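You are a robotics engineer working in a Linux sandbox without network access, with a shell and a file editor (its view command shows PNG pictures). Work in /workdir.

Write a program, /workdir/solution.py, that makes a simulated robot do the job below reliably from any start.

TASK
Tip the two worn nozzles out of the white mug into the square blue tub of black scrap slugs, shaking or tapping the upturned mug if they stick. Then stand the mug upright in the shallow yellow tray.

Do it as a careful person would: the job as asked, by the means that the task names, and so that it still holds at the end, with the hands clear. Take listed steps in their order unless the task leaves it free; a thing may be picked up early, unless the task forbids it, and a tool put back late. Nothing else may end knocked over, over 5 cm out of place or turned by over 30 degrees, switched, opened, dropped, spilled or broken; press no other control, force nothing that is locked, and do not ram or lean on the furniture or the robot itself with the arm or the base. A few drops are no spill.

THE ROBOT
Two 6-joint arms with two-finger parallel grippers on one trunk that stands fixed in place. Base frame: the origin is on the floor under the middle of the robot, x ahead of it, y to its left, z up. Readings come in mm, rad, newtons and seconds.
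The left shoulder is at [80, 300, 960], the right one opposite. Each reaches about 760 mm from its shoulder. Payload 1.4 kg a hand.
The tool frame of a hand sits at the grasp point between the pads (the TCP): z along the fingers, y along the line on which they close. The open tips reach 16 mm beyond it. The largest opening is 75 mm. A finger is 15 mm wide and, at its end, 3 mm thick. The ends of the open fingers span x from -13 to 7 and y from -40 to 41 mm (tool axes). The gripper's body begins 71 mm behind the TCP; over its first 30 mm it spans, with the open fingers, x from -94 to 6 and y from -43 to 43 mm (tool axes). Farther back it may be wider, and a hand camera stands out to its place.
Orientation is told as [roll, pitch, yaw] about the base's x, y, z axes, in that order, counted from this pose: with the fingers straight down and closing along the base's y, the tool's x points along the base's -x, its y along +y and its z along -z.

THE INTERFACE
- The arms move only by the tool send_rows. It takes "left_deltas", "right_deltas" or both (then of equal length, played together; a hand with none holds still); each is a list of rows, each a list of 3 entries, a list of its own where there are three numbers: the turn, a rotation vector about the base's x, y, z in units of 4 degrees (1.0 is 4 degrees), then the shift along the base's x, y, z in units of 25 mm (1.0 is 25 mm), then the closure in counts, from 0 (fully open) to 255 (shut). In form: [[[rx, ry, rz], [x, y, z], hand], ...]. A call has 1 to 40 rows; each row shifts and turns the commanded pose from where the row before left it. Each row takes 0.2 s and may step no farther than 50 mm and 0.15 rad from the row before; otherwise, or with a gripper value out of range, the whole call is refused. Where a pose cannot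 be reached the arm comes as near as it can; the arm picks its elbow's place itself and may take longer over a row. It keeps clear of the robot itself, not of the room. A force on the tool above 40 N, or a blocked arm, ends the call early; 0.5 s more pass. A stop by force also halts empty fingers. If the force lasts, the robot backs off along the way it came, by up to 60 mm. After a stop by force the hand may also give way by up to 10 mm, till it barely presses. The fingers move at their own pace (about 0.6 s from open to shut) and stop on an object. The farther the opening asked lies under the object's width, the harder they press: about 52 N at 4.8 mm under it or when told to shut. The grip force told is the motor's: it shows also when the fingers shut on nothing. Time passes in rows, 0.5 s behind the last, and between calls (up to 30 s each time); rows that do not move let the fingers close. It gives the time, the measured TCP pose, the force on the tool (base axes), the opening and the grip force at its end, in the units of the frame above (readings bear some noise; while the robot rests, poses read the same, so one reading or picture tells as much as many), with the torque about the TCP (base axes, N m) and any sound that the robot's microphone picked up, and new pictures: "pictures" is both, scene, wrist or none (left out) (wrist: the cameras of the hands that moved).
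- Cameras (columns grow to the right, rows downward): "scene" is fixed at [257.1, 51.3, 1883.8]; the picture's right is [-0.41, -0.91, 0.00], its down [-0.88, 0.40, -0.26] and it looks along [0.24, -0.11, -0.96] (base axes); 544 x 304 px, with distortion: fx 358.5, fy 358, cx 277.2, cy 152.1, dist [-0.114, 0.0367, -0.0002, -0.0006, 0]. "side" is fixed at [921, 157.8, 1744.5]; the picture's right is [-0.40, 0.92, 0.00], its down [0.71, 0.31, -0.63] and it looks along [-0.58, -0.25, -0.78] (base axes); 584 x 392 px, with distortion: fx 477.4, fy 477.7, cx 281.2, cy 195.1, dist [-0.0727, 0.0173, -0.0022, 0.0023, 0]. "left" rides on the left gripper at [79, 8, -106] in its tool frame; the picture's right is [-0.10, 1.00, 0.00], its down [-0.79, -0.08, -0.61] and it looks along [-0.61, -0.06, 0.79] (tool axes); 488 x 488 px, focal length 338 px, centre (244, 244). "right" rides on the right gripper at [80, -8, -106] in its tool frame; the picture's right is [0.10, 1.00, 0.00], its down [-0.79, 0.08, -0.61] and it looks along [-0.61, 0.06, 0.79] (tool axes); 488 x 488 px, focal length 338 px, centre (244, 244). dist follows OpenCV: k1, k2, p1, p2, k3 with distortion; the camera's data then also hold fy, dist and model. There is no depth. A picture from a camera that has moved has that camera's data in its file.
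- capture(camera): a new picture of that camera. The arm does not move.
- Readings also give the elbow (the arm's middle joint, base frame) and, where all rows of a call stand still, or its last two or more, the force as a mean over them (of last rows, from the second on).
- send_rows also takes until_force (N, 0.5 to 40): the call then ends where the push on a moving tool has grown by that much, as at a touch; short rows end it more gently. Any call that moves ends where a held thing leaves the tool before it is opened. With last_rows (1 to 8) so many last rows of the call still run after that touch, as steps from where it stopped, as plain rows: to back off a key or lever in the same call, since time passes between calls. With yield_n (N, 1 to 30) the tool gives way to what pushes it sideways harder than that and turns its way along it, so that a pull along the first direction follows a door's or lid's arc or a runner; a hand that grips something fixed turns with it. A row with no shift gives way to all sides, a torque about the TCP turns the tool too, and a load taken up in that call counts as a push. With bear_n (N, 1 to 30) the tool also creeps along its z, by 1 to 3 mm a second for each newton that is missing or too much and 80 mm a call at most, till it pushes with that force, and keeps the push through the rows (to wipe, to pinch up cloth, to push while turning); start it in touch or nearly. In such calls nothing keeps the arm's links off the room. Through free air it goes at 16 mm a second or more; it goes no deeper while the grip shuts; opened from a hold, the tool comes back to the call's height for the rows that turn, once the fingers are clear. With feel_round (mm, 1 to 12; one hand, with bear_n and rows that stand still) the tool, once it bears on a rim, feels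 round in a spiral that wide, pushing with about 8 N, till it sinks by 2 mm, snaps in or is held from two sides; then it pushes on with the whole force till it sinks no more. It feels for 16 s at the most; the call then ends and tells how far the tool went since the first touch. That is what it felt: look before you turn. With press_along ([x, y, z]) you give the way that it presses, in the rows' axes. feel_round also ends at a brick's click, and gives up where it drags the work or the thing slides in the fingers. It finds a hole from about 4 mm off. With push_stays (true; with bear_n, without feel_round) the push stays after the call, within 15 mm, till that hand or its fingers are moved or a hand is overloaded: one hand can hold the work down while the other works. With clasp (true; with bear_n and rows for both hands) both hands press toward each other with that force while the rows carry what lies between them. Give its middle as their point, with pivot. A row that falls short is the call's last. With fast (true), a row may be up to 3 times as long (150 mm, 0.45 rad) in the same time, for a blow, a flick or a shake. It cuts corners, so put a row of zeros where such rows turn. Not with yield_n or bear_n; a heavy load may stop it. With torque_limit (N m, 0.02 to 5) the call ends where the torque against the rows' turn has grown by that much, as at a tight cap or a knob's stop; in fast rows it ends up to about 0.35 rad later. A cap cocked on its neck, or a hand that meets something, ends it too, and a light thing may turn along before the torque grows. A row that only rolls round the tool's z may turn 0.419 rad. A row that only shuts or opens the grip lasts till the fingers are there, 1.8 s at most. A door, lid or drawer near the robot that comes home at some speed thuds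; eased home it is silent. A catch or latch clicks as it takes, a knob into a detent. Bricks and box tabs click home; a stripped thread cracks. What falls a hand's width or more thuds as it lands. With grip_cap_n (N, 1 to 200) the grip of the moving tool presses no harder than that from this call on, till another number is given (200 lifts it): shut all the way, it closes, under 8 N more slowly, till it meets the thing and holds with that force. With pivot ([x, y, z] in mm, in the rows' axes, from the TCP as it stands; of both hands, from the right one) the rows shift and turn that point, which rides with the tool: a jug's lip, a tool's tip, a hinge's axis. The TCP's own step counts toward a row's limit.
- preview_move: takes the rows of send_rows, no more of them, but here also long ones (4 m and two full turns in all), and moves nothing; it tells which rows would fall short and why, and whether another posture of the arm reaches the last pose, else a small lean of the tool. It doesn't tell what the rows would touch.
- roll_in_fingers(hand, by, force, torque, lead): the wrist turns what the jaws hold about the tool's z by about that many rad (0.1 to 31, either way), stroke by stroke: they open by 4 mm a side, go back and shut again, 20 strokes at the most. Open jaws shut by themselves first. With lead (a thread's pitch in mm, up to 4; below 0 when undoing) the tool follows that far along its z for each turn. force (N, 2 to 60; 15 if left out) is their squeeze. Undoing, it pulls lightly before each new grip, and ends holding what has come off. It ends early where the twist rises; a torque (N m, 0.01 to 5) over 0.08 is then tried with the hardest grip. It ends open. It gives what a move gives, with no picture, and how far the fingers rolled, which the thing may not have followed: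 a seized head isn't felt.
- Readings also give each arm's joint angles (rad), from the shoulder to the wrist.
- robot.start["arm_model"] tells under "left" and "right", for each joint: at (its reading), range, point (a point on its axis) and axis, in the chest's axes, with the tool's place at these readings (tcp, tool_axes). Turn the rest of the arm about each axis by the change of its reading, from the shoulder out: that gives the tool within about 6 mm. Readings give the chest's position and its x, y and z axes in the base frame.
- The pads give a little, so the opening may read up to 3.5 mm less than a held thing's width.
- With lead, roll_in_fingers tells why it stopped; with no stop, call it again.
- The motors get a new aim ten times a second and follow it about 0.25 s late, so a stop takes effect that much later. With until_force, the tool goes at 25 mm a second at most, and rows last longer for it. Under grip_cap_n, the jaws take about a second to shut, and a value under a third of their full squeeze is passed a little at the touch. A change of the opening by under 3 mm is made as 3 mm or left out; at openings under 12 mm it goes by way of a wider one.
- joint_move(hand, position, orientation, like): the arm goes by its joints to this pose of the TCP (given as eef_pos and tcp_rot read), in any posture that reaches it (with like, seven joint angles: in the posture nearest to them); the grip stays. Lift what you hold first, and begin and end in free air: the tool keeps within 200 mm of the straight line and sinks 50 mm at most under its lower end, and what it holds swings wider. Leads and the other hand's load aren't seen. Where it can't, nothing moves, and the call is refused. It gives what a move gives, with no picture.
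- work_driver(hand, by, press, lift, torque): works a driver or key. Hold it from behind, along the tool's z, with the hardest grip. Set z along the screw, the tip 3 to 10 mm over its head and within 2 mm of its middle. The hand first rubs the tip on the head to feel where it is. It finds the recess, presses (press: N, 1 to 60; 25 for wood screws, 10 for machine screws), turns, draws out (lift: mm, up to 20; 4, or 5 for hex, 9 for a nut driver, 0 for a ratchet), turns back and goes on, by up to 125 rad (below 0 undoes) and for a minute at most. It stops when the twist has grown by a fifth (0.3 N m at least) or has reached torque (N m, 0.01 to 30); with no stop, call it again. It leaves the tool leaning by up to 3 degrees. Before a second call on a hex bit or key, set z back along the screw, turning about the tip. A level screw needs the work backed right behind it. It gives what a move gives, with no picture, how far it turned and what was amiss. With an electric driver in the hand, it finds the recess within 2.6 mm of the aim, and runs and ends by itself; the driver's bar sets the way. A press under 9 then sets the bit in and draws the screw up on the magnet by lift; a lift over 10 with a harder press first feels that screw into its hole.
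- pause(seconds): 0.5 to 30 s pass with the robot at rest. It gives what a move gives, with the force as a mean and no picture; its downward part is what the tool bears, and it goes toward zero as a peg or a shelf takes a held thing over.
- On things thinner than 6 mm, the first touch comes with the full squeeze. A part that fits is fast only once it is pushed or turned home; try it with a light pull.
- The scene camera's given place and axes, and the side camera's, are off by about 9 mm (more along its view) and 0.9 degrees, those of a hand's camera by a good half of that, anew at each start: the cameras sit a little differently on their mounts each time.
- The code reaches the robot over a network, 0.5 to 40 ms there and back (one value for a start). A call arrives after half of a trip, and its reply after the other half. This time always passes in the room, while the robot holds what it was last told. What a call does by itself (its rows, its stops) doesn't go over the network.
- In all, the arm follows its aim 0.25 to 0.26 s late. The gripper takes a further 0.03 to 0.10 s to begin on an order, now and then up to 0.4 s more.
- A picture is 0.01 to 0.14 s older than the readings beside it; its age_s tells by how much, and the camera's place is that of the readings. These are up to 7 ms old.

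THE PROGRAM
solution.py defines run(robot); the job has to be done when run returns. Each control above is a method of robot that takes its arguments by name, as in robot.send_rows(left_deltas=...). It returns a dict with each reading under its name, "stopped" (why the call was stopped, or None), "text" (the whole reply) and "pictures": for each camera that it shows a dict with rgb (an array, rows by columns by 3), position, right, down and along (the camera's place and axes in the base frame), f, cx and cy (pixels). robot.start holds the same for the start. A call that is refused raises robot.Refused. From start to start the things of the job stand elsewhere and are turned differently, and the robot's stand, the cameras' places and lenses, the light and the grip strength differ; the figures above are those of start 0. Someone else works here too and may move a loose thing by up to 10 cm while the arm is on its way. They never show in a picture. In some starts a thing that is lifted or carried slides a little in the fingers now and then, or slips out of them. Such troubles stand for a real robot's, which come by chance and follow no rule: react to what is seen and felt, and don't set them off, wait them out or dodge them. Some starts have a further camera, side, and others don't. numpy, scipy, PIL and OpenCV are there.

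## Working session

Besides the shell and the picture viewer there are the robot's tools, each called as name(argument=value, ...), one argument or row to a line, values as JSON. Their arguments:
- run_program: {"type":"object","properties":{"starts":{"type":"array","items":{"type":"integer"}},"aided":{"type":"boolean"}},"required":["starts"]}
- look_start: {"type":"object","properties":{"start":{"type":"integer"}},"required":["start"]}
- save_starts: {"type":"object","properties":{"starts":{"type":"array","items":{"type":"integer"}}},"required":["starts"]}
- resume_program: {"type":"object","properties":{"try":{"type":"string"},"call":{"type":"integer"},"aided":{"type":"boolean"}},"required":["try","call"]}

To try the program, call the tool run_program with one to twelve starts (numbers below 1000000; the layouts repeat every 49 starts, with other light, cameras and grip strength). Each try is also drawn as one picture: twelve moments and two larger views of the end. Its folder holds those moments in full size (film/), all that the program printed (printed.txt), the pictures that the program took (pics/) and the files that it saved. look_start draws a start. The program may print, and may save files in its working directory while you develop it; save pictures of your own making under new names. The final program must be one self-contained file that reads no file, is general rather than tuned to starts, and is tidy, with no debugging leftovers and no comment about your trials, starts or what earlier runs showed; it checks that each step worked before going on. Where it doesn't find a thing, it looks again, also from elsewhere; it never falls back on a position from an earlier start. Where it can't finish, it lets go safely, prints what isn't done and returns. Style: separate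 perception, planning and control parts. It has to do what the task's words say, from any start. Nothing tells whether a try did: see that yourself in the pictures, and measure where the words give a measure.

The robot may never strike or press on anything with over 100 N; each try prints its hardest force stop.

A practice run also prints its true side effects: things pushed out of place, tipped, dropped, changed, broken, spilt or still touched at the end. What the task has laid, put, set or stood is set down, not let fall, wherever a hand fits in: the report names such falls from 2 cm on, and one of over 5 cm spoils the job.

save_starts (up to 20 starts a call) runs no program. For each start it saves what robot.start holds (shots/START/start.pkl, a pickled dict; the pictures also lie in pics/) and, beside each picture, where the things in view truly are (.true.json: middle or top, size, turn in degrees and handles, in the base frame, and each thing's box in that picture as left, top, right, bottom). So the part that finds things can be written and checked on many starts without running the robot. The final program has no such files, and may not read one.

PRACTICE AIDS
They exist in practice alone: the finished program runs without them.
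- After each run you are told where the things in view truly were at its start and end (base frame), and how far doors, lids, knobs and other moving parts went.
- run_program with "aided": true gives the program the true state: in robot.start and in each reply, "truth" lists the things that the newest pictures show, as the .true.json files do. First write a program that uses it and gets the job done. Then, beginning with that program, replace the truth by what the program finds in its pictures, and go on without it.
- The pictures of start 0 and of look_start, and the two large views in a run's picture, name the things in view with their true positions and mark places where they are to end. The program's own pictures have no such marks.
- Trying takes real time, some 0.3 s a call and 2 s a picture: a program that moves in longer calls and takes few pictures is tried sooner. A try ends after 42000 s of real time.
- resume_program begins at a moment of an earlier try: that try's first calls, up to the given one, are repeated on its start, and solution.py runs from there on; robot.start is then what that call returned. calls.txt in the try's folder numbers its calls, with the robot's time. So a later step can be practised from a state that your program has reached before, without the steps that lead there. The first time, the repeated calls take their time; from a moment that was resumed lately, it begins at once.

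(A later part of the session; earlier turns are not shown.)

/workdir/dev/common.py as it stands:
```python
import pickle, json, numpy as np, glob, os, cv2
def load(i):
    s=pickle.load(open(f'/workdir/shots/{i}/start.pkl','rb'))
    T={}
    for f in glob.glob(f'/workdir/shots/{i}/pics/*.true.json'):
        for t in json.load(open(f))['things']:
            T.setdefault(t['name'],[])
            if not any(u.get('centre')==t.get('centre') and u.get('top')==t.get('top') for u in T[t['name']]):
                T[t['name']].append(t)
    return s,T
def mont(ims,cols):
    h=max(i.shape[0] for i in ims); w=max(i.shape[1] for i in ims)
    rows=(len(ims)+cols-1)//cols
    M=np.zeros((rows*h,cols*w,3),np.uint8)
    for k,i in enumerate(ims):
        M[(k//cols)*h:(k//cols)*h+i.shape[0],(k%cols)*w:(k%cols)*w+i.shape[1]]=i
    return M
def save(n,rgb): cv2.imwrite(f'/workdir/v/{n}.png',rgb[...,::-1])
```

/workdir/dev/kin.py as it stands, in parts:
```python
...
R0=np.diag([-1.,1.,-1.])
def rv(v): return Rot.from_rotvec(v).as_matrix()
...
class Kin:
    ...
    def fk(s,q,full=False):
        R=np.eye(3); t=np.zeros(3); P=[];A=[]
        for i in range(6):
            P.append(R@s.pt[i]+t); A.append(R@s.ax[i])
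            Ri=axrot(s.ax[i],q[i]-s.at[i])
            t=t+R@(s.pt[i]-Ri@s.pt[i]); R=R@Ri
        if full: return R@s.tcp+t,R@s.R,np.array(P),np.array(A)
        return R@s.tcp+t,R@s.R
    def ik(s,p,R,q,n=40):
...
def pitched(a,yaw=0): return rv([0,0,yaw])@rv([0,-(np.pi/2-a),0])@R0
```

```bash
cd /workdir/dev; cat > g.py <<'EOF'
from common import *
from kin import *
import itertools,sys
s,T=load(0)
K=Kin(s,'left')
KP=np.array([80,80,80,10,10,10.])
hand=np.array([[x,y,z] for x in(-94,6) for y in(-50,50) for z in(-71,-100)]+[[95,8,-115],[-115,0,-166],[-10,0,-166],[0,0,16],[-90,0,-50]],float)
def study(a,tub):
    Rg=pitched(a); 
    up=Rg.T@[0,0,1.]; mouth=Rg.T@[65,0,17.]; com=Rg.T@[62,0,-33.]
    res=[]
    for q4,q5,q6 in itertools.product(range(-80,81,10),range(20,161,10),(-113,113)):
        q=np.radians([40,40,90,q4,q5,q6]); h=1000
        ok=False
        for it in range(25):
            p,R,P,A=K.fk(q,True); u=R@up
            if u[2]>-0.2 and it>5: break
            d=np.array([0,0,-1.])+u[2]*u; d/=np.linalg.norm(d)+1e-9
            lip=p+R@mouth+39*d
            pts=np.r_[p+hand@R.T,P[3:4]-[0,0,40]]
            need=np.max(950-pts[:,2])
            h=max(950,lip[2]+need)
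            tgt=np.r_[tub-u[:2]*30,h]
            e=tgt-lip
            if np.abs(e).max()<1: ok=True;break
            J=np.cross(A[:3],lip-P[:3]).T
            dq=np.linalg.solve(J.T@J+100*np.eye(3),J.T@e); q[:3]=np.clip(q[:3]+dq*min(1,.3/np.abs(dq).max()),K.rng[:3,0]+.3,K.rng[:3,1]-.1)
        if ok:
            qc=q+np.einsum('ij,j->i',np.cross(A,p+R@com-P),[0,0,3.5e-3])/KP
            if np.all(qc>K.rng[:,0]+.03) and np.all(qc<K.rng[:,1]-.03): res.append((np.degrees(np.arccos(u[2])),h,np.degrees(q).round(),u.round(2),R[:,2].round(2)))
    for name,f in (('A',lambda q:q[5]>0 and q[4]>=90),('B',lambda q:q[5]<0 and q[4]>=90),('C',lambda q:q[5]>0 and q[4]<90),('D',lambda q:q[5]<0 and q[4]<90)):
        r=[x for x in res if f(x[2])]
        if r:
            b=max(r,key=lambda x:x[0]-0.15*x[1]); print('  ',name,'tilt %.0f h %.0f'%b[:2],*b[2:])
for a in (22,):
  for tub in ([486,24],[450,-60],[500,-130],[570,-107],[446,-181],[530,-255],[610,-182]):
    print(a,tub); study(np.radians(a),np.array(tub,float))
EOF
time python3 g.py
```

```text
22 [486, 24]
   A tilt 127 h 1006 [ 57.  31. 123. -80. 160. 113.] [-0.48  0.63 -0.61] [0.97 0.24 0.1 ]
   B tilt 140 h 950 [  58.   30.   93.   30.  160. -113.] [-0.56 -0.32 -0.76] [ 0.88  0.36 -0.31]
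   C tilt 140 h 950 [  7.  30.  93.  30.  20. 113.] [ 0.06  0.64 -0.76] [ 0.03 -0.95 -0.31]
   D tilt 127 h 1006 [   9.   31.  123.  -80.   20. -113.] [-0.77  0.18 -0.61] [ 0.18 -0.98  0.1 ]
22 [450, -60]
   A tilt 130 h 1011 [ 66.  35. 116. -80. 160. 113.] [-0.37  0.67 -0.64] [0.99 0.1  0.11]
   B tilt 140 h 950 [  67.   35.   86.   30.  160. -113.] [-0.59 -0.26 -0.77] [ 0.93  0.21 -0.3 ]
   C tilt 140 h 950 [ 18.  35.  86.  30.  20. 113.] [ 0.21  0.61 -0.76] [-0.14 -0.94 -0.3 ]
   D tilt 130 h 1011 [  20.   35.  116.  -80.   20. -113.] [-0.7   0.32 -0.64] [-0.02 -0.99  0.11]
22 [500, -130]
   A tilt 145 h 1053 [ 64.  51.  85. -80. 160. 113.] [-0.31  0.49 -0.82] [0.97 0.16 0.19]
   B tilt 140 h 950 [  65.   61.   40.   50.  160. -113.] [-0.58 -0.28 -0.77] [ 0.92  0.24 -0.3 ]
   C tilt 140 h 950 [ 24.  61.  40.  50.  20. 113.] [ 0.27  0.59 -0.76] [-0.22 -0.93 -0.3 ]
   D tilt 145 h 1053 [  25.   51.   85.  -80.   20. -113.] [-0.5   0.29 -0.82] [-0.13 -0.97  0.19]
22 [570, -107]
   A tilt 155 h 1081 [ 57.  62.  64. -80. 160. 113.] [-0.27  0.31 -0.91] [0.92 0.3  0.24]
   B tilt 137 h 960 [  58.   69.   28.   40.  160. -113.] [-0.44 -0.52 -0.74] [ 0.92  0.3  -0.25]
   C tilt 137 h 960 [ 19.  69.  28.  40.  20. 113.] [ 0.41  0.54 -0.74] [-0.09 -0.97 -0.25]
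   D tilt 155 h 1081 [  20.   62.   63.  -80.   20. -113.] [-0.37  0.2  -0.91] [-0.09 -0.97  0.24]
22 [446, -181]
   A tilt 145 h 1054 [ 71.  52.  84. -80. 160. 113.] [-0.24  0.52 -0.82] [0.98 0.04 0.19]
   B tilt 140 h 950 [  72.   61.   39.   50.  160. -113.] [-0.61 -0.22 -0.76] [ 0.95  0.13 -0.3 ]
   C tilt 140 h 950 [ 30.  61.  40.  50.  20. 113.] [ 0.34  0.55 -0.76] [-0.33 -0.89 -0.3 ]
   D tilt 145 h 1054 [  32.   51.   85.  -80.   20. -113.] [-0.45  0.35 -0.82] [-0.25 -0.95  0.19]
22 [530, -255]
   A tilt 144 h 1072 [ 65.  81.  25. -50. 150. 113.] [-0.15  0.56 -0.81] [ 0.96 -0.    0.28]
   B tilt 121 h 950 [  63.   69.   29.   20.  140. -113.] [-0.65 -0.56 -0.51] [ 0.94 -0.16 -0.3 ]
   C tilt 121 h 950 [ 37.  69.  29.  20.  40. 113.] [ 0.66  0.55 -0.51] [ 0.   -0.95 -0.3 ]
   D tilt 144 h 1072 [  35.   81.   26.  -50.   30. -113.] [-0.53  0.24 -0.81] [-0.15 -0.95  0.28]
22 [610, -182]
   A tilt 131 h 1025 [ 56.  77.  33. -40. 150. 113.] [-0.33  0.68 -0.65] [0.98 0.09 0.17]
   B tilt 121 h 951 [  54.   71.   26.   20.  140. -113.] [-0.56 -0.65 -0.51] [ 0.96 -0.02 -0.29]
   C tilt 121 h 951 [ 28.  71.  26.  20.  40. 113.] [ 0.58  0.64 -0.51] [ 0.14 -0.95 -0.29]
   D tilt 131 h 1025 [  26.   77.   33.  -40.   30. -113.] [-0.72  0.24 -0.66] [ 0.04 -0.98  0.17]
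real	0m3.483s
user	0m3.584s
sys	0m0.056s
```

```bash
cd /workdir/dev; cat > y1.py <<'EOF'
import numpy as np, pickle, itertools
KP=np.array([80,80,80,10,10,10.])
def rot_of(rpy): return Rot.from_euler('xyz',rpy).as_matrix()@R0
LOG=[]
class Arm:
    def __init__(s,robot,side):
        s.r=robot; s.side=side; s.K=Kin(robot.start,side); s.last=robot.start
        s.p,s.R=s.meas(); s.g=0; s.qw=s.q(); s.trim=np.zeros(6); s.W=0; s.com=np.zeros(3); s.qc=s.q()
    def meas(s): return np.array(s.last[s.side+'_eef_pos']),rot_of(s.last[s.side+'_tcp_rot'])
    def q(s): return np.array(s.last[s.side+'_joint angles'])[[0,1,3,4,5,6]]
    def sag(s,q):
        p,R,P,A=s.K.fk(q,True); return np.cross(A,p+R@s.com-P)[:,2]*1e-3/KP
    def follow(s,qs,g=None,W=None,speed=1.,hold=0,tag='',raw=False,**kw):
        if g is not None: s.g=g
        W=s.W if W is None else W
        qc=[s.qc]+[np.clip(q+s.sag(q)*(s.W+(W-s.W)*(i+1)/len(qs))+s.trim,s.K.rng[:,0]+.02,s.K.rng[:,1]-.02) for i,q in enumerate(qs)]
        s.W=W; s.qw=qs[-1]
        if raw: Q=qc[1:]
        else:
            qc=np.array(qc); 
            fine=np.array([a+(b-a)*k/6 for a,b in zip(qc,qc[1:]) for k in range(6)]+[qc[-1]])
            P=[s.K.fk(q) for q in fine]
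            c=np.r_[0,np.cumsum([max(np.linalg.norm(a[0]-b[0])/40,Rot.from_matrix(a[1]@b[1].T).magnitude()/.13,np.abs(u-v).max()/.2,1e-6) for a,b,u,v in zip(P,P[1:],fine,fine[1:])])]
            n=int(np.ceil(c[-1]/speed))+2
            w=np.minimum(np.minimum(np.arange(1,n+1),np.arange(n,0,-1)),2.); t=np.cumsum(w)/w.sum()*c[-1]
            Q=np.array([np.interp(t,c,fine[:,j]) for j in range(6)]).T
        Q=list(Q)+[Q[-1]]*hold
        rows=[]
        for q in Q:
            p,R=s.K.fk(q)
            rows.append([(np.degrees(Rot.from_matrix(R@s.R.T).as_rotvec())/4).tolist(),((p-s.p)/25).tolist(),int(s.g)]); s.p,s.R=p,R
        s.qc=Q[-1]
        for i in range(0,len(rows),40):
            k=dict(kw)
            if i+40<len(rows): k.pop('pictures',None)
            s.last=s.r.send_rows(**{s.side+'_deltas':rows[i:i+40]},**k)
            LOG.append(dict(tag=tag,side=s.side,qc=s.qc,qw=s.qw,W=s.W,com=s.com,rep={a:b for a,b in s.last.items() if a!='pictures'}))
            s.report(tag)
        return s.last
    def report(s,tag):
        p,R=s.meas(); L=s.last; pw,Rw=s.K.fk(s.qw)
        x=[l for l in L['text'].split('\n') if not l.startswith(('left_','right_','chest','clock','truth')) and 'joints allow' not in l]
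        print(tag,s.side[0],'t',L['clock'],'at',p.round(),'err',(p-pw).round(),np.degrees(Rot.from_matrix(R@Rw.T).as_rotvec()).round(1),'gap',L[s.side+'_finger_gap'],L['stopped'] or '',x or '')
        T=[t for t in L.get('truth',[]) if t['name'] in('mug','flush nozzle')]
        if T and L.get('pictures'): print('      ',' | '.join(f"{t['name'][-3:]} {t['centre']} y{t['yaw']} t{t['tilt']}"+(f" h{(R.T@(np.array(t['handles'][0])-p)).round()}" if t['name']=='mug' else '') for t in T).replace('.0',''))
    def line(s,p,R,q=None):
        q=s.qw if q is None else q
        p0,R0_=s.K.fk(q); w=Rot.from_matrix(R@R0_.T).as_rotvec(); n=int(max(1,np.linalg.norm(p-p0)/20,np.linalg.norm(w)/.1)); out=[]
        for k in range(1,n+1):
            q,e=s.K.ik(p0+(p-p0)*k/n,rv(w*k/n)@R0_,q); out.append(q)
        if e>2: print('IK',e)
        return out
    def go(s,p,R,**kw): return s.follow(s.line(np.array(p,float),R),**kw)
    def fix(s,**kw):
        s.trim=s.trim+(s.qw-s.q()); return s.follow([s.qw],**kw)
def truth(rep,name): return [t for t in rep['truth'] if t['name']==name]
HAND=np.array([[x,y,z] for x in(-94,6) for y in(-50,50) for z in(-71,-100)]+[[95,8,-115],[-115,0,-166],[-10,0,-166],[0,0,16],[-90,0,-50]],float)
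def pour_pose(K,q,Rm,tm,tub,floor):
    q=q.copy()
    for it in range(30):
        p,R,P,A=K.fk(q,True); u=R@Rm[:,2]; base=p+R@tm
        d=np.array([0,0,-1.])+u[2]*u; d/=np.linalg.norm(d)+0.1
        lip=base+95*u+39*d
        low=min((p+HAND@R.T)[:,2].min(),base[2]+min(0,95*u[2])-39*np.hypot(*u[:2]))
        e=np.r_[tub[:2]-u[:2]*25-lip[:2],floor-low]
        if np.abs(e).max()<.5: break
        J=np.cross(A[:3],lip-P[:3]).T
        dq=np.linalg.solve(J.T@J+100*np.eye(3),J.T@e); q[:3]=np.clip(q[:3]+dq*min(1,.3/np.abs(dq).max()),K.rng[:3,0]+.3,K.rng[:3,1]-.1)
    return q,np.abs(e).max(),np.degrees(np.arccos(u[2])),lip
def run(robot):
    try: job(robot)
    finally: pickle.dump(LOG,open('log.pkl','wb'))
def job(robot):
    L=Arm(robot,'left'); Rr=Arm(robot,'right'); K=L.K
    Rr.go(Rr.p+[0,0,100],Rr.R); Rr.go([300,-450,1020],pitched(1.2,0),tag='park')
    L.go(L.p+[0,0,100],L.R,tag='up',pictures='scene')
    def mugat(rep):
        m=truth(rep,'mug')[0]; yaw=np.radians(m['yaw']+180); f=np.array([np.cos(yaw),np.sin(yaw),0]); b=np.array(m['centre'])+19*f; b[2]=860; return b,f,yaw
    b,f,yaw=mugat(robot.start)
    a=np.radians(24); Rg=pitched(a,yaw); g=b-66*f+[0,0,77]
    rep=L.go(g-50*f+[0,0,40],Rg,tag='pre',pictures='both')
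    b,f,yaw=mugat(rep); Rg=pitched(a,yaw); g=b-66*f+[0,0,77]
    L.go(g-50*f+[0,0,40],Rg)
    L.go(g,Rg,speed=.5,tag='in'); L.fix(tag='fix',pictures='wrist')
    L.follow([L.qw],g=255,hold=3,tag='shut',pictures='wrist')
    Rm=Rg.T@rv([0,0,yaw]); tm=Rg.T@(b-g); L.com=tm+Rm@[-4,0,42]; L.trim*=0
    L.follow([L.qw],W=3.5,speed=.2,tag='bear')
    rep=L.go(g+[0,0,45],Rg,speed=.4,tag='lift',pictures='both')
    tub=np.array(truth(rep,'slug tub')[0]['centre'])
    best=None
    for q4,q5 in itertools.product(range(0,71,10),range(120,161,5)):
        q,e,tilt,lip=pour_pose(K,np.radians([50,50,60,q4,q5,-114]),Rm,tm,tub,955)
        if e<1 and (best is None or tilt-.15*lip[2]>best[0]): best=(tilt-.15*lip[2],q,tilt,lip)
    qe=best[1]; print('end',np.degrees(qe).round(),best[2:])
    Ru=pitched(a,-0.15); qs,_=K.ik(np.r_[tub[:2],955+78]-Ru@[0,0,0]-[66,-10,0],Ru,L.qw)
    path=[]; q=qs; tl=[]
    for s in np.linspace(0,1,25):
        q=q.copy(); q[3:]=qs[3:]+(qe[3:]-qs[3:])*s
        q,e,tilt,lip=pour_pose(K,q,Rm,tm,tub,955); path.append(q); tl.append(tilt)
        if e>1: print('pour e',s,e)
    L.go(np.r_[g[:2],1035],Rg); L.go(*K.fk(path[0]),tag='over')
    k=[int(np.searchsorted(tl,t)) for t in (0,95,110,120,999)]
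    for i,j in zip(k,k[1:]):
        if j>i: L.follow(path[i:j],speed=.6,hold=2,tag='pour%d'%tl[min(j,25)-1],pictures='both' if j==25 else 'none')
    L.follow(path[::-1],tag='back',pictures='both')
    tr=truth(L.last,'count tray')[0]; top=np.array(tr['top']); 
    ty=(np.radians(tr['yaw'])+np.pi/2+np.radians(115))%np.pi-np.radians(115); yaw=np.clip(ty,-1.0,0.2); Rp=pitched(a,yaw); f=np.array([np.cos(yaw),np.sin(yaw),0])
    g=top+10*f-Rp@tm
    L.go(np.r_[g[:2],1035],Rp); L.go(g+[0,0,35],Rp,tag='above'); L.fix(tag='fix',pictures='both')
    L.go(g,Rp,speed=.3,tag='down',pictures='scene'); L.trim*=0
    L.go(g-[0,0,3],Rp,W=0,speed=.2,tag='rest',pictures='both')
    L.follow([L.qw],g=0,hold=3,tag='open',pictures='scene')
    L.go(g-50*f+[0,0,50],Rp,speed=.6,tag='out',pictures='scene')
EOF
cat kin.py y1.py > ../solution.py
```

```text
(no output)
```

run_program(
  starts=[1,2],
  aided=true,
)

```text
start 1: the program ran to its end; ended at 53 s after 24 calls; force stops 0; side effects: none; picture: runs/005_start1/film.png
truly, at the start (base frame, mm): mug middle [502.0, 204.0, 907.0], turned 180.0 degrees; slug tub middle [466.0, -114.0, 895.0], turned -56.0 degrees; flush nozzle middle [535.0, 204.0, 877.0], turned -90.0 degrees; flush nozzle middle [505.0, 204.0, 877.0], turned -90.0 degrees; count tray top [520.0, 69.0, 864.0], turned -90.0 degrees; cross slug middle [439.0, -149.0, 871.0], turned -143.0 degrees; round slug middle [475.0, -157.0, 871.0], turned -121.0 degrees; spline slug middle [424.0, -118.0, 885.0], turned 4.0 degrees; square slug middle [461.0, -120.0, 871.0], turned 107.0 degrees; oval slug middle [496.0, -128.0, 871.0], turned -150.0 degrees; hexagon slug middle [431.0, -85.0, 871.0], turned 118.0 degrees; round slug middle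 [466.0, -84.0, 871.0], turned 49.0 degrees; star slug middle [499.0, -91.0, 871.0], turned 121.0 degrees; counting tray middle [520.0, 69.0, 875.0], turned -90.0 degrees; wire cutter three length handwheel middle [327.0, 40.0, 787.0], turned to 0.0 degrees (shut 0.0, open 360.0); shop rag middle [650.0, -410.0, 687.0], its own corners [[563.0, -331.0, 686.0], [562.0, -491.0, 686.0], [739.0, -499.0, 686.0], [738.0, -322.0, 686.0]], 99% lying open
truly, at the end (base frame, mm): mug middle [514.0, 68.0, 911.0], turned -179.0 degrees; slug tub middle [466.0, -114.0, 895.0], turned -56.0 degrees; flush nozzle middle [473.0, -180.0, 875.0], turned 112.0 degrees; flush nozzle middle [446.0, -196.0, 873.0], turned 67.0 degrees; count tray top [520.0, 69.0, 864.0], turned -90.0 degrees; counting tray middle [520.0, 69.0, 875.0], turned -90.0 degrees; hexagon slug middle [431.0, -85.0, 871.0], turned 118.0 degrees; round slug middle [466.0, -84.0, 871.0], turned 49.0 degrees; spline slug middle [424.0, -118.0, 885.0], turned 4.0 degrees; star slug middle [499.0, -91.0, 871.0], turned 121.0 degrees; wire cutter three length handwheel middle [327.0, 40.0, 787.0], turned to -0.0 degrees (shut 0.0, open 360.0); square slug middle [461.0, -120.0, 871.0], turned 107.0 degrees; oval slug middle [496.0, -128.0, 871.0], turned -150.0 degrees; cross slug middle [439.0, -149.0, 871.0], turned -143.0 degrees; round slug middle [476.0, -156.0, 871.0], turned -121.0 degrees; wire cutter three toggle clamp middle [766.0, -90.0, 1092.0], turned to -0.0 degrees (shut 0.0, open 72.0)
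truly, parts that move: wire cutter three length handwheel turns from 0 (shut) to 360 (open) degrees: 0 at the start, 0 to 0 on the way, -0 at the end; wire cutter three toggle clamp turns from 0 (shut) to 72 (open) degrees: -0 at the start, -0 to -0 on the way, -0 at the end; wire cutter three clamp arm turns from 0 (shut) to 72 (open) degrees: 1 at the start, 1 to 1 on the way, 1 at the end
y-90 t0
shut l t 14.2 at [456. 204. 940.] err [ 1. -1.  3.] [-0.  -0.5 -0.2] gap 13.8  
       mug [502, 204, 908] y-180 t1 h[25.  0.  3.] | zle [535, 204, 877] y-90 t1 | zle [505, 204, 877] y-90 t1
bear l t 16.1 at [457. 204. 941.] err [ 2. -0.  4.] [-0.  -0.9 -0.2] gap 13.8  
lift l t 17.8 at [456. 204. 979.] err [ 1.  0. -3.] [ 0.2 -0.2 -0.2] gap 13.8  
       mug [501, 205, 944] y-180 t1 h[27. -1.  3.] | zle [534, 205, 913] y-90 t1 | zle [504, 204, 914] y-89 t1
end [  67.   47.   63.   40.  160. -114.] (np.float64(138.11580704927104), array([ 481.32485585, -107.39009767,  958.38857032]))
 l t 19.2 at [ 456.  204. 1031.] err [ 1. -0. -4.] [ 0.1 -0.5 -0.2] gap 13.8  
over l t 21.9 at [ 398. -103. 1037.] err [-2.  1.  5.] [-1.2 -0.5 -0.5] gap 13.8  
pour91 l t 27.9 at [ 423.  -52. 1029.] err [-0.  4.  5.] [-1.3 -0.3  0.1] gap 13.8  
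pour108 l t 30.2 at [ 425.  -70. 1039.] err [-1.  4.  5.] [-0.8 -0.2  0.3] gap 13.8  ['heard: thud']
pour119 l t 32.1 at [ 425.  -84. 1044.] err [0. 4. 7.] [-0.9 -0.5  0.4] gap 13.8  
pour138 l t 35.0 at [ 421. -117. 1048.] err [ 1.  3. 10.] [-1.5 -0.6  0.1] gap 13.8  
       mug [476, -101, 1027] y-173 t137 h[13. -4.  8.] | zle [447, -196, 873] y67 t126
back l t 40.6 at [ 402.  -99. 1039.] err [1. 5. 7.] [-0.5 -0.9  0.6] gap 13.8  
       mug [450, -101, 1003] y173 t1 h[28.  3.  5.] | zle [447, -196, 873] y67 t126
 l t 42.5 at [ 467.   68. 1037.] err [ 3. -1.  2.] [-0.3 -0.4  0.7] gap 13.8  
above l t 43.9 at [466.  68. 987.] err [ 2. -1. 11.] [-1.1 -1.4  0.5] gap 13.8  
fix l t 45.1 at [465.  69. 976.] err [ 1. -0. -0.] [-0.3 -0.2 -0. ] gap 13.8  
       mug [511, 71, 942] y-180 t1 h[27.  1.  3.] | zle [473, -180, 875] y112 t114 | zle [447, -196, 873] y67 t126
down l t 46.6 at [466.  67. 945.] err [ 3. -2.  4.] [-0.7 -0.8  0.1] gap 13.8  
       mug [513, 69, 912] y-180 t1 h[26.  2.  3.] | zle [473, -180, 875] y112 t114 | zle [446, -196, 873] y67 t126
rest l t 48.4 at [466.  67. 944.] err [ 2. -2.  6.] [-0.6 -0.8 -0.3] gap 13.8  
       mug [513, 69, 912] y-180 t1 h[26.  3.  4.] | zle [473, -180, 875] y112 t114 | zle [446, -196, 873] y67 t126
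open l t 50.9 at [466.  66. 944.] err [ 2. -3.  6.] [-0.6 -0.8 -0.3] gap 75.0  
       mug [514, 68, 911] y-179 t0 h[26.  2.  5.] | zle [473, -180, 875] y112 t114 | zle [446, -196, 873] y67 t125
out l t 52.6 at [416.  68. 990.] err [ 2. -1. -1.] [ 0.2  0.1 -0.1] gap 75.0  
       mug [514, 68, 911] y-179 t0 h[46. -1. 69.] | zle [473, -180, 875] y112 t114 | zle [446, -196, 873] y67 t125

start 2: the program ran to its end; ended at 51 s after 24 calls; force stops 0; side effects: none; picture: runs/005_start2/film.png
truly, at the start (base frame, mm): mug middle [513.0, 160.0, 907.0], turned 180.0 degrees; slug tub middle [570.0, -185.0, 895.0], turned -134.0 degrees; flush nozzle middle [546.0, 160.0, 877.0], turned -90.0 degrees; flush nozzle middle [516.0, 160.0, 877.0], turned -90.0 degrees; count tray top [556.0, 18.0, 864.0], turned 96.0 degrees; round slug middle [530.0, -203.0, 871.0], turned 161.0 degrees; oval slug middle [563.0, -217.0, 871.0], turned 133.0 degrees; cross slug middle [530.0, -166.0, 871.0], turned 139.0 degrees; square slug middle [564.0, -181.0, 871.0], turned 29.0 degrees; star slug middle [600.0, -212.0, 871.0], turned 43.0 degrees; spline slug middle [557.0, -144.0, 885.0], turned -73.0 degrees; round slug middle [600.0, -178.0, 871.0], turned -29.0 degrees; hexagon slug middle [591.0, -145.0, 871.0], turned 41.0 degrees; wire cutter three length handwheel middle [377.0, 40.0, 787.0], turned to 0.0 degrees (shut 0.0, open 360.0); counting tray middle [556.0, 18.0, 875.0], turned 96.0 degrees; shop rag middle [700.0, -410.0, 687.0], its own corners [[613.0, -331.0, 686.0], [612.0, -491.0, 686.0], [789.0, -499.0, 686.0], [788.0, -322.0, 686.0]], 99% lying open
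truly, at the end (base frame, mm): mug middle [551.0, 10.0, 911.0], turned -173.0 degrees; slug tub middle [570.0, -185.0, 895.0], turned -134.0 degrees; flush nozzle middle [507.0, -207.0, 877.0], turned -152.0 degrees; flush nozzle middle [576.0, -262.0, 873.0], turned 164.0 degrees; count tray top [556.0, 18.0, 864.0], turned 96.0 degrees; counting tray middle [556.0, 18.0, 875.0], turned 96.0 degrees; spline slug middle [557.0, -144.0, 885.0], turned -73.0 degrees; wire cutter three length handwheel middle [377.0, 40.0, 787.0], turned to 0.0 degrees (shut 0.0, open 360.0); cross slug middle [530.0, -166.0, 871.0], turned 139.0 degrees; hexagon slug middle [591.0, -145.0, 871.0], turned 41.0 degrees; square slug middle [563.0, -181.0, 871.0], turned 29.0 degrees; round slug middle [530.0, -203.0, 871.0], turned 161.0 degrees; round slug middle [600.0, -178.0, 871.0], turned -29.0 degrees; oval slug middle [563.0, -217.0, 871.0], turned 133.0 degrees; star slug middle [600.0, -212.0, 871.0], turned 43.0 degrees; wire cutter three toggle clamp middle [816.0, -90.0, 1092.0], turned to -0.0 degrees (shut 0.0, open 72.0)
truly, parts that move: wire cutter three length handwheel turns from 0 (shut) to 360 (open) degrees: 0 at the start, 0 to 0 on the way, 0 at the end; wire cutter three toggle clamp turns from 0 (shut) to 72 (open) degrees: -0 at the start, -0 to -0 on the way, -0 at the end
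  mug [514, 159, 908] y180 t0 h[24. -1.  1.] | zle [547, 158, 877] y-91 t0 | zle [517, 159, 877] y-90 t0
bear l t 16.0 at [469. 159. 939.] err [ 3. -1.  2.] [-0.2 -0.8 -0.1] gap 14.1  
lift l t 17.5 at [466. 161. 978.] err [ 0.  1. -4.] [ 0.2 -0.   0.1] gap 13.9  
       mug [509, 160, 943] y179 t5 h[25.  0. -0.] | zle [540, 158, 910] y-92 t5 | zle [510, 159, 912] y-91 t5
end [  58.   69.   25.   30.  145. -114.] (np.float64(124.02053198936296), array([ 584.97042014, -170.68725168,  958.47741733]))
pour e 0.0 1.8724718797177502
 l t 19.0 at [ 467.  161. 1031.] err [ 1.  1. -4.] [ 0.2 -0.   0.1] gap 13.9  
over l t 22.2 at [ 497. -157. 1042.] err [ 2.  3. 14.] [-1.3 -1.1  0.2] gap 13.9  
pour93 l t 28.2 at [ 536. -121. 1030.] err [1. 3. 7.] [-0.8 -0.4  0.2] gap 13.9  
pour106 l t 30.3 at [ 536. -136. 1038.] err [1. 1. 7.] [-1.4 -0.3  0.1] gap 13.9  ['heard: thud']
pour115 l t 32.3 at [ 535. -146. 1039.] err [1. 2. 4.] [-0.8 -0.3  0.1] gap 13.9  
pour124 l t 34.2 at [ 534. -158. 1036.] err [ 3.  1. -1.] [-0.8 -0.3  0.1] gap 13.9  
       mug [590, -148, 1017] y166 t125 h[16. -7.  7.] | zle [507, -207, 877] y-152 t93 | zle [576, -262, 873] y164 t125
back l t 39.0 at [ 498. -158. 1035.] err [3. 3. 6.] [-0.4 -1.1  0.5] gap 13.9  
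       mug [543, -165, 995] y171 t2 h[30. -1.  7.] | zle [507, -207, 877] y-152 t93 | zle [576, -262, 873] y164 t125
 l t 41.4 at [ 501.    9. 1034.] err [ 1. -3. -1.] [ 0.3 -0.3 -0.3] gap 13.9  
above l t 42.7 at [500.  11. 989.] err [ 0. -1. 13.] [-0.9 -1.5 -0.1] gap 13.9  
fix l t 43.9 at [501.  12. 974.] err [ 1. -0. -2.] [ 0.2 -0.2  0.3] gap 13.9  
       mug [548, 14, 941] y-175 t2 h[26. -1.  4.] | zle [507, -207, 877] y-152 t93 | zle [576, -262, 873] y164 t125
down l t 45.4 at [502.  10. 945.] err [ 2. -3.  4.] [-0.3 -0.6  0.1] gap 13.9  
       mug [550, 13, 913] y-175 t3 h[25.  0.  4.] | zle [507, -207, 877] y-152 t93 | zle [576, -262, 873] y164 t125
rest l t 47.2 at [503.  10. 944.] err [ 2. -2.  6.] [-0.4 -1.1  0. ] gap 13.9  
       mug [551, 13, 913] y-175 t3 h[25.  0.  5.] | zle [507, -207, 877] y-152 t93 | zle [576, -262, 873] y164 t125
open l t 49.3 at [502.  11. 942.] err [ 1. -1.  4.] [ 0.  -0.8 -0. ] gap 74.8  
       mug [551, 10, 911] y-173 t0 h[23. -7.  5.] | zle [507, -207, 877] y-152 t93 | zle [576, -262, 873] y164 t125
out l t 51.1 at [452.   6. 986.] err [ 2. -1. -5.] [ 0.4  0.4 -0.2] gap 74.8  
       mug [551, 10, 911] y-173 t0 h[42. -8. 69.] | zle [507, -207, 877] y-152 t93 | zle [576, -262, 873] y164 t125
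```

```bash
cd /workdir/dev; cat > quiet.py <<'EOF'
import builtins
_f=open('dbg.txt','w')
def print(*a): builtins.print(*a,file=_f,flush=True)
EOF
cat kin.py quiet.py y1.py > ../solution.py; ls ../runs/005_start1
```

```text
calls.txt
film
film.png
log.pkl
pics
printed.txt
solution.py
```

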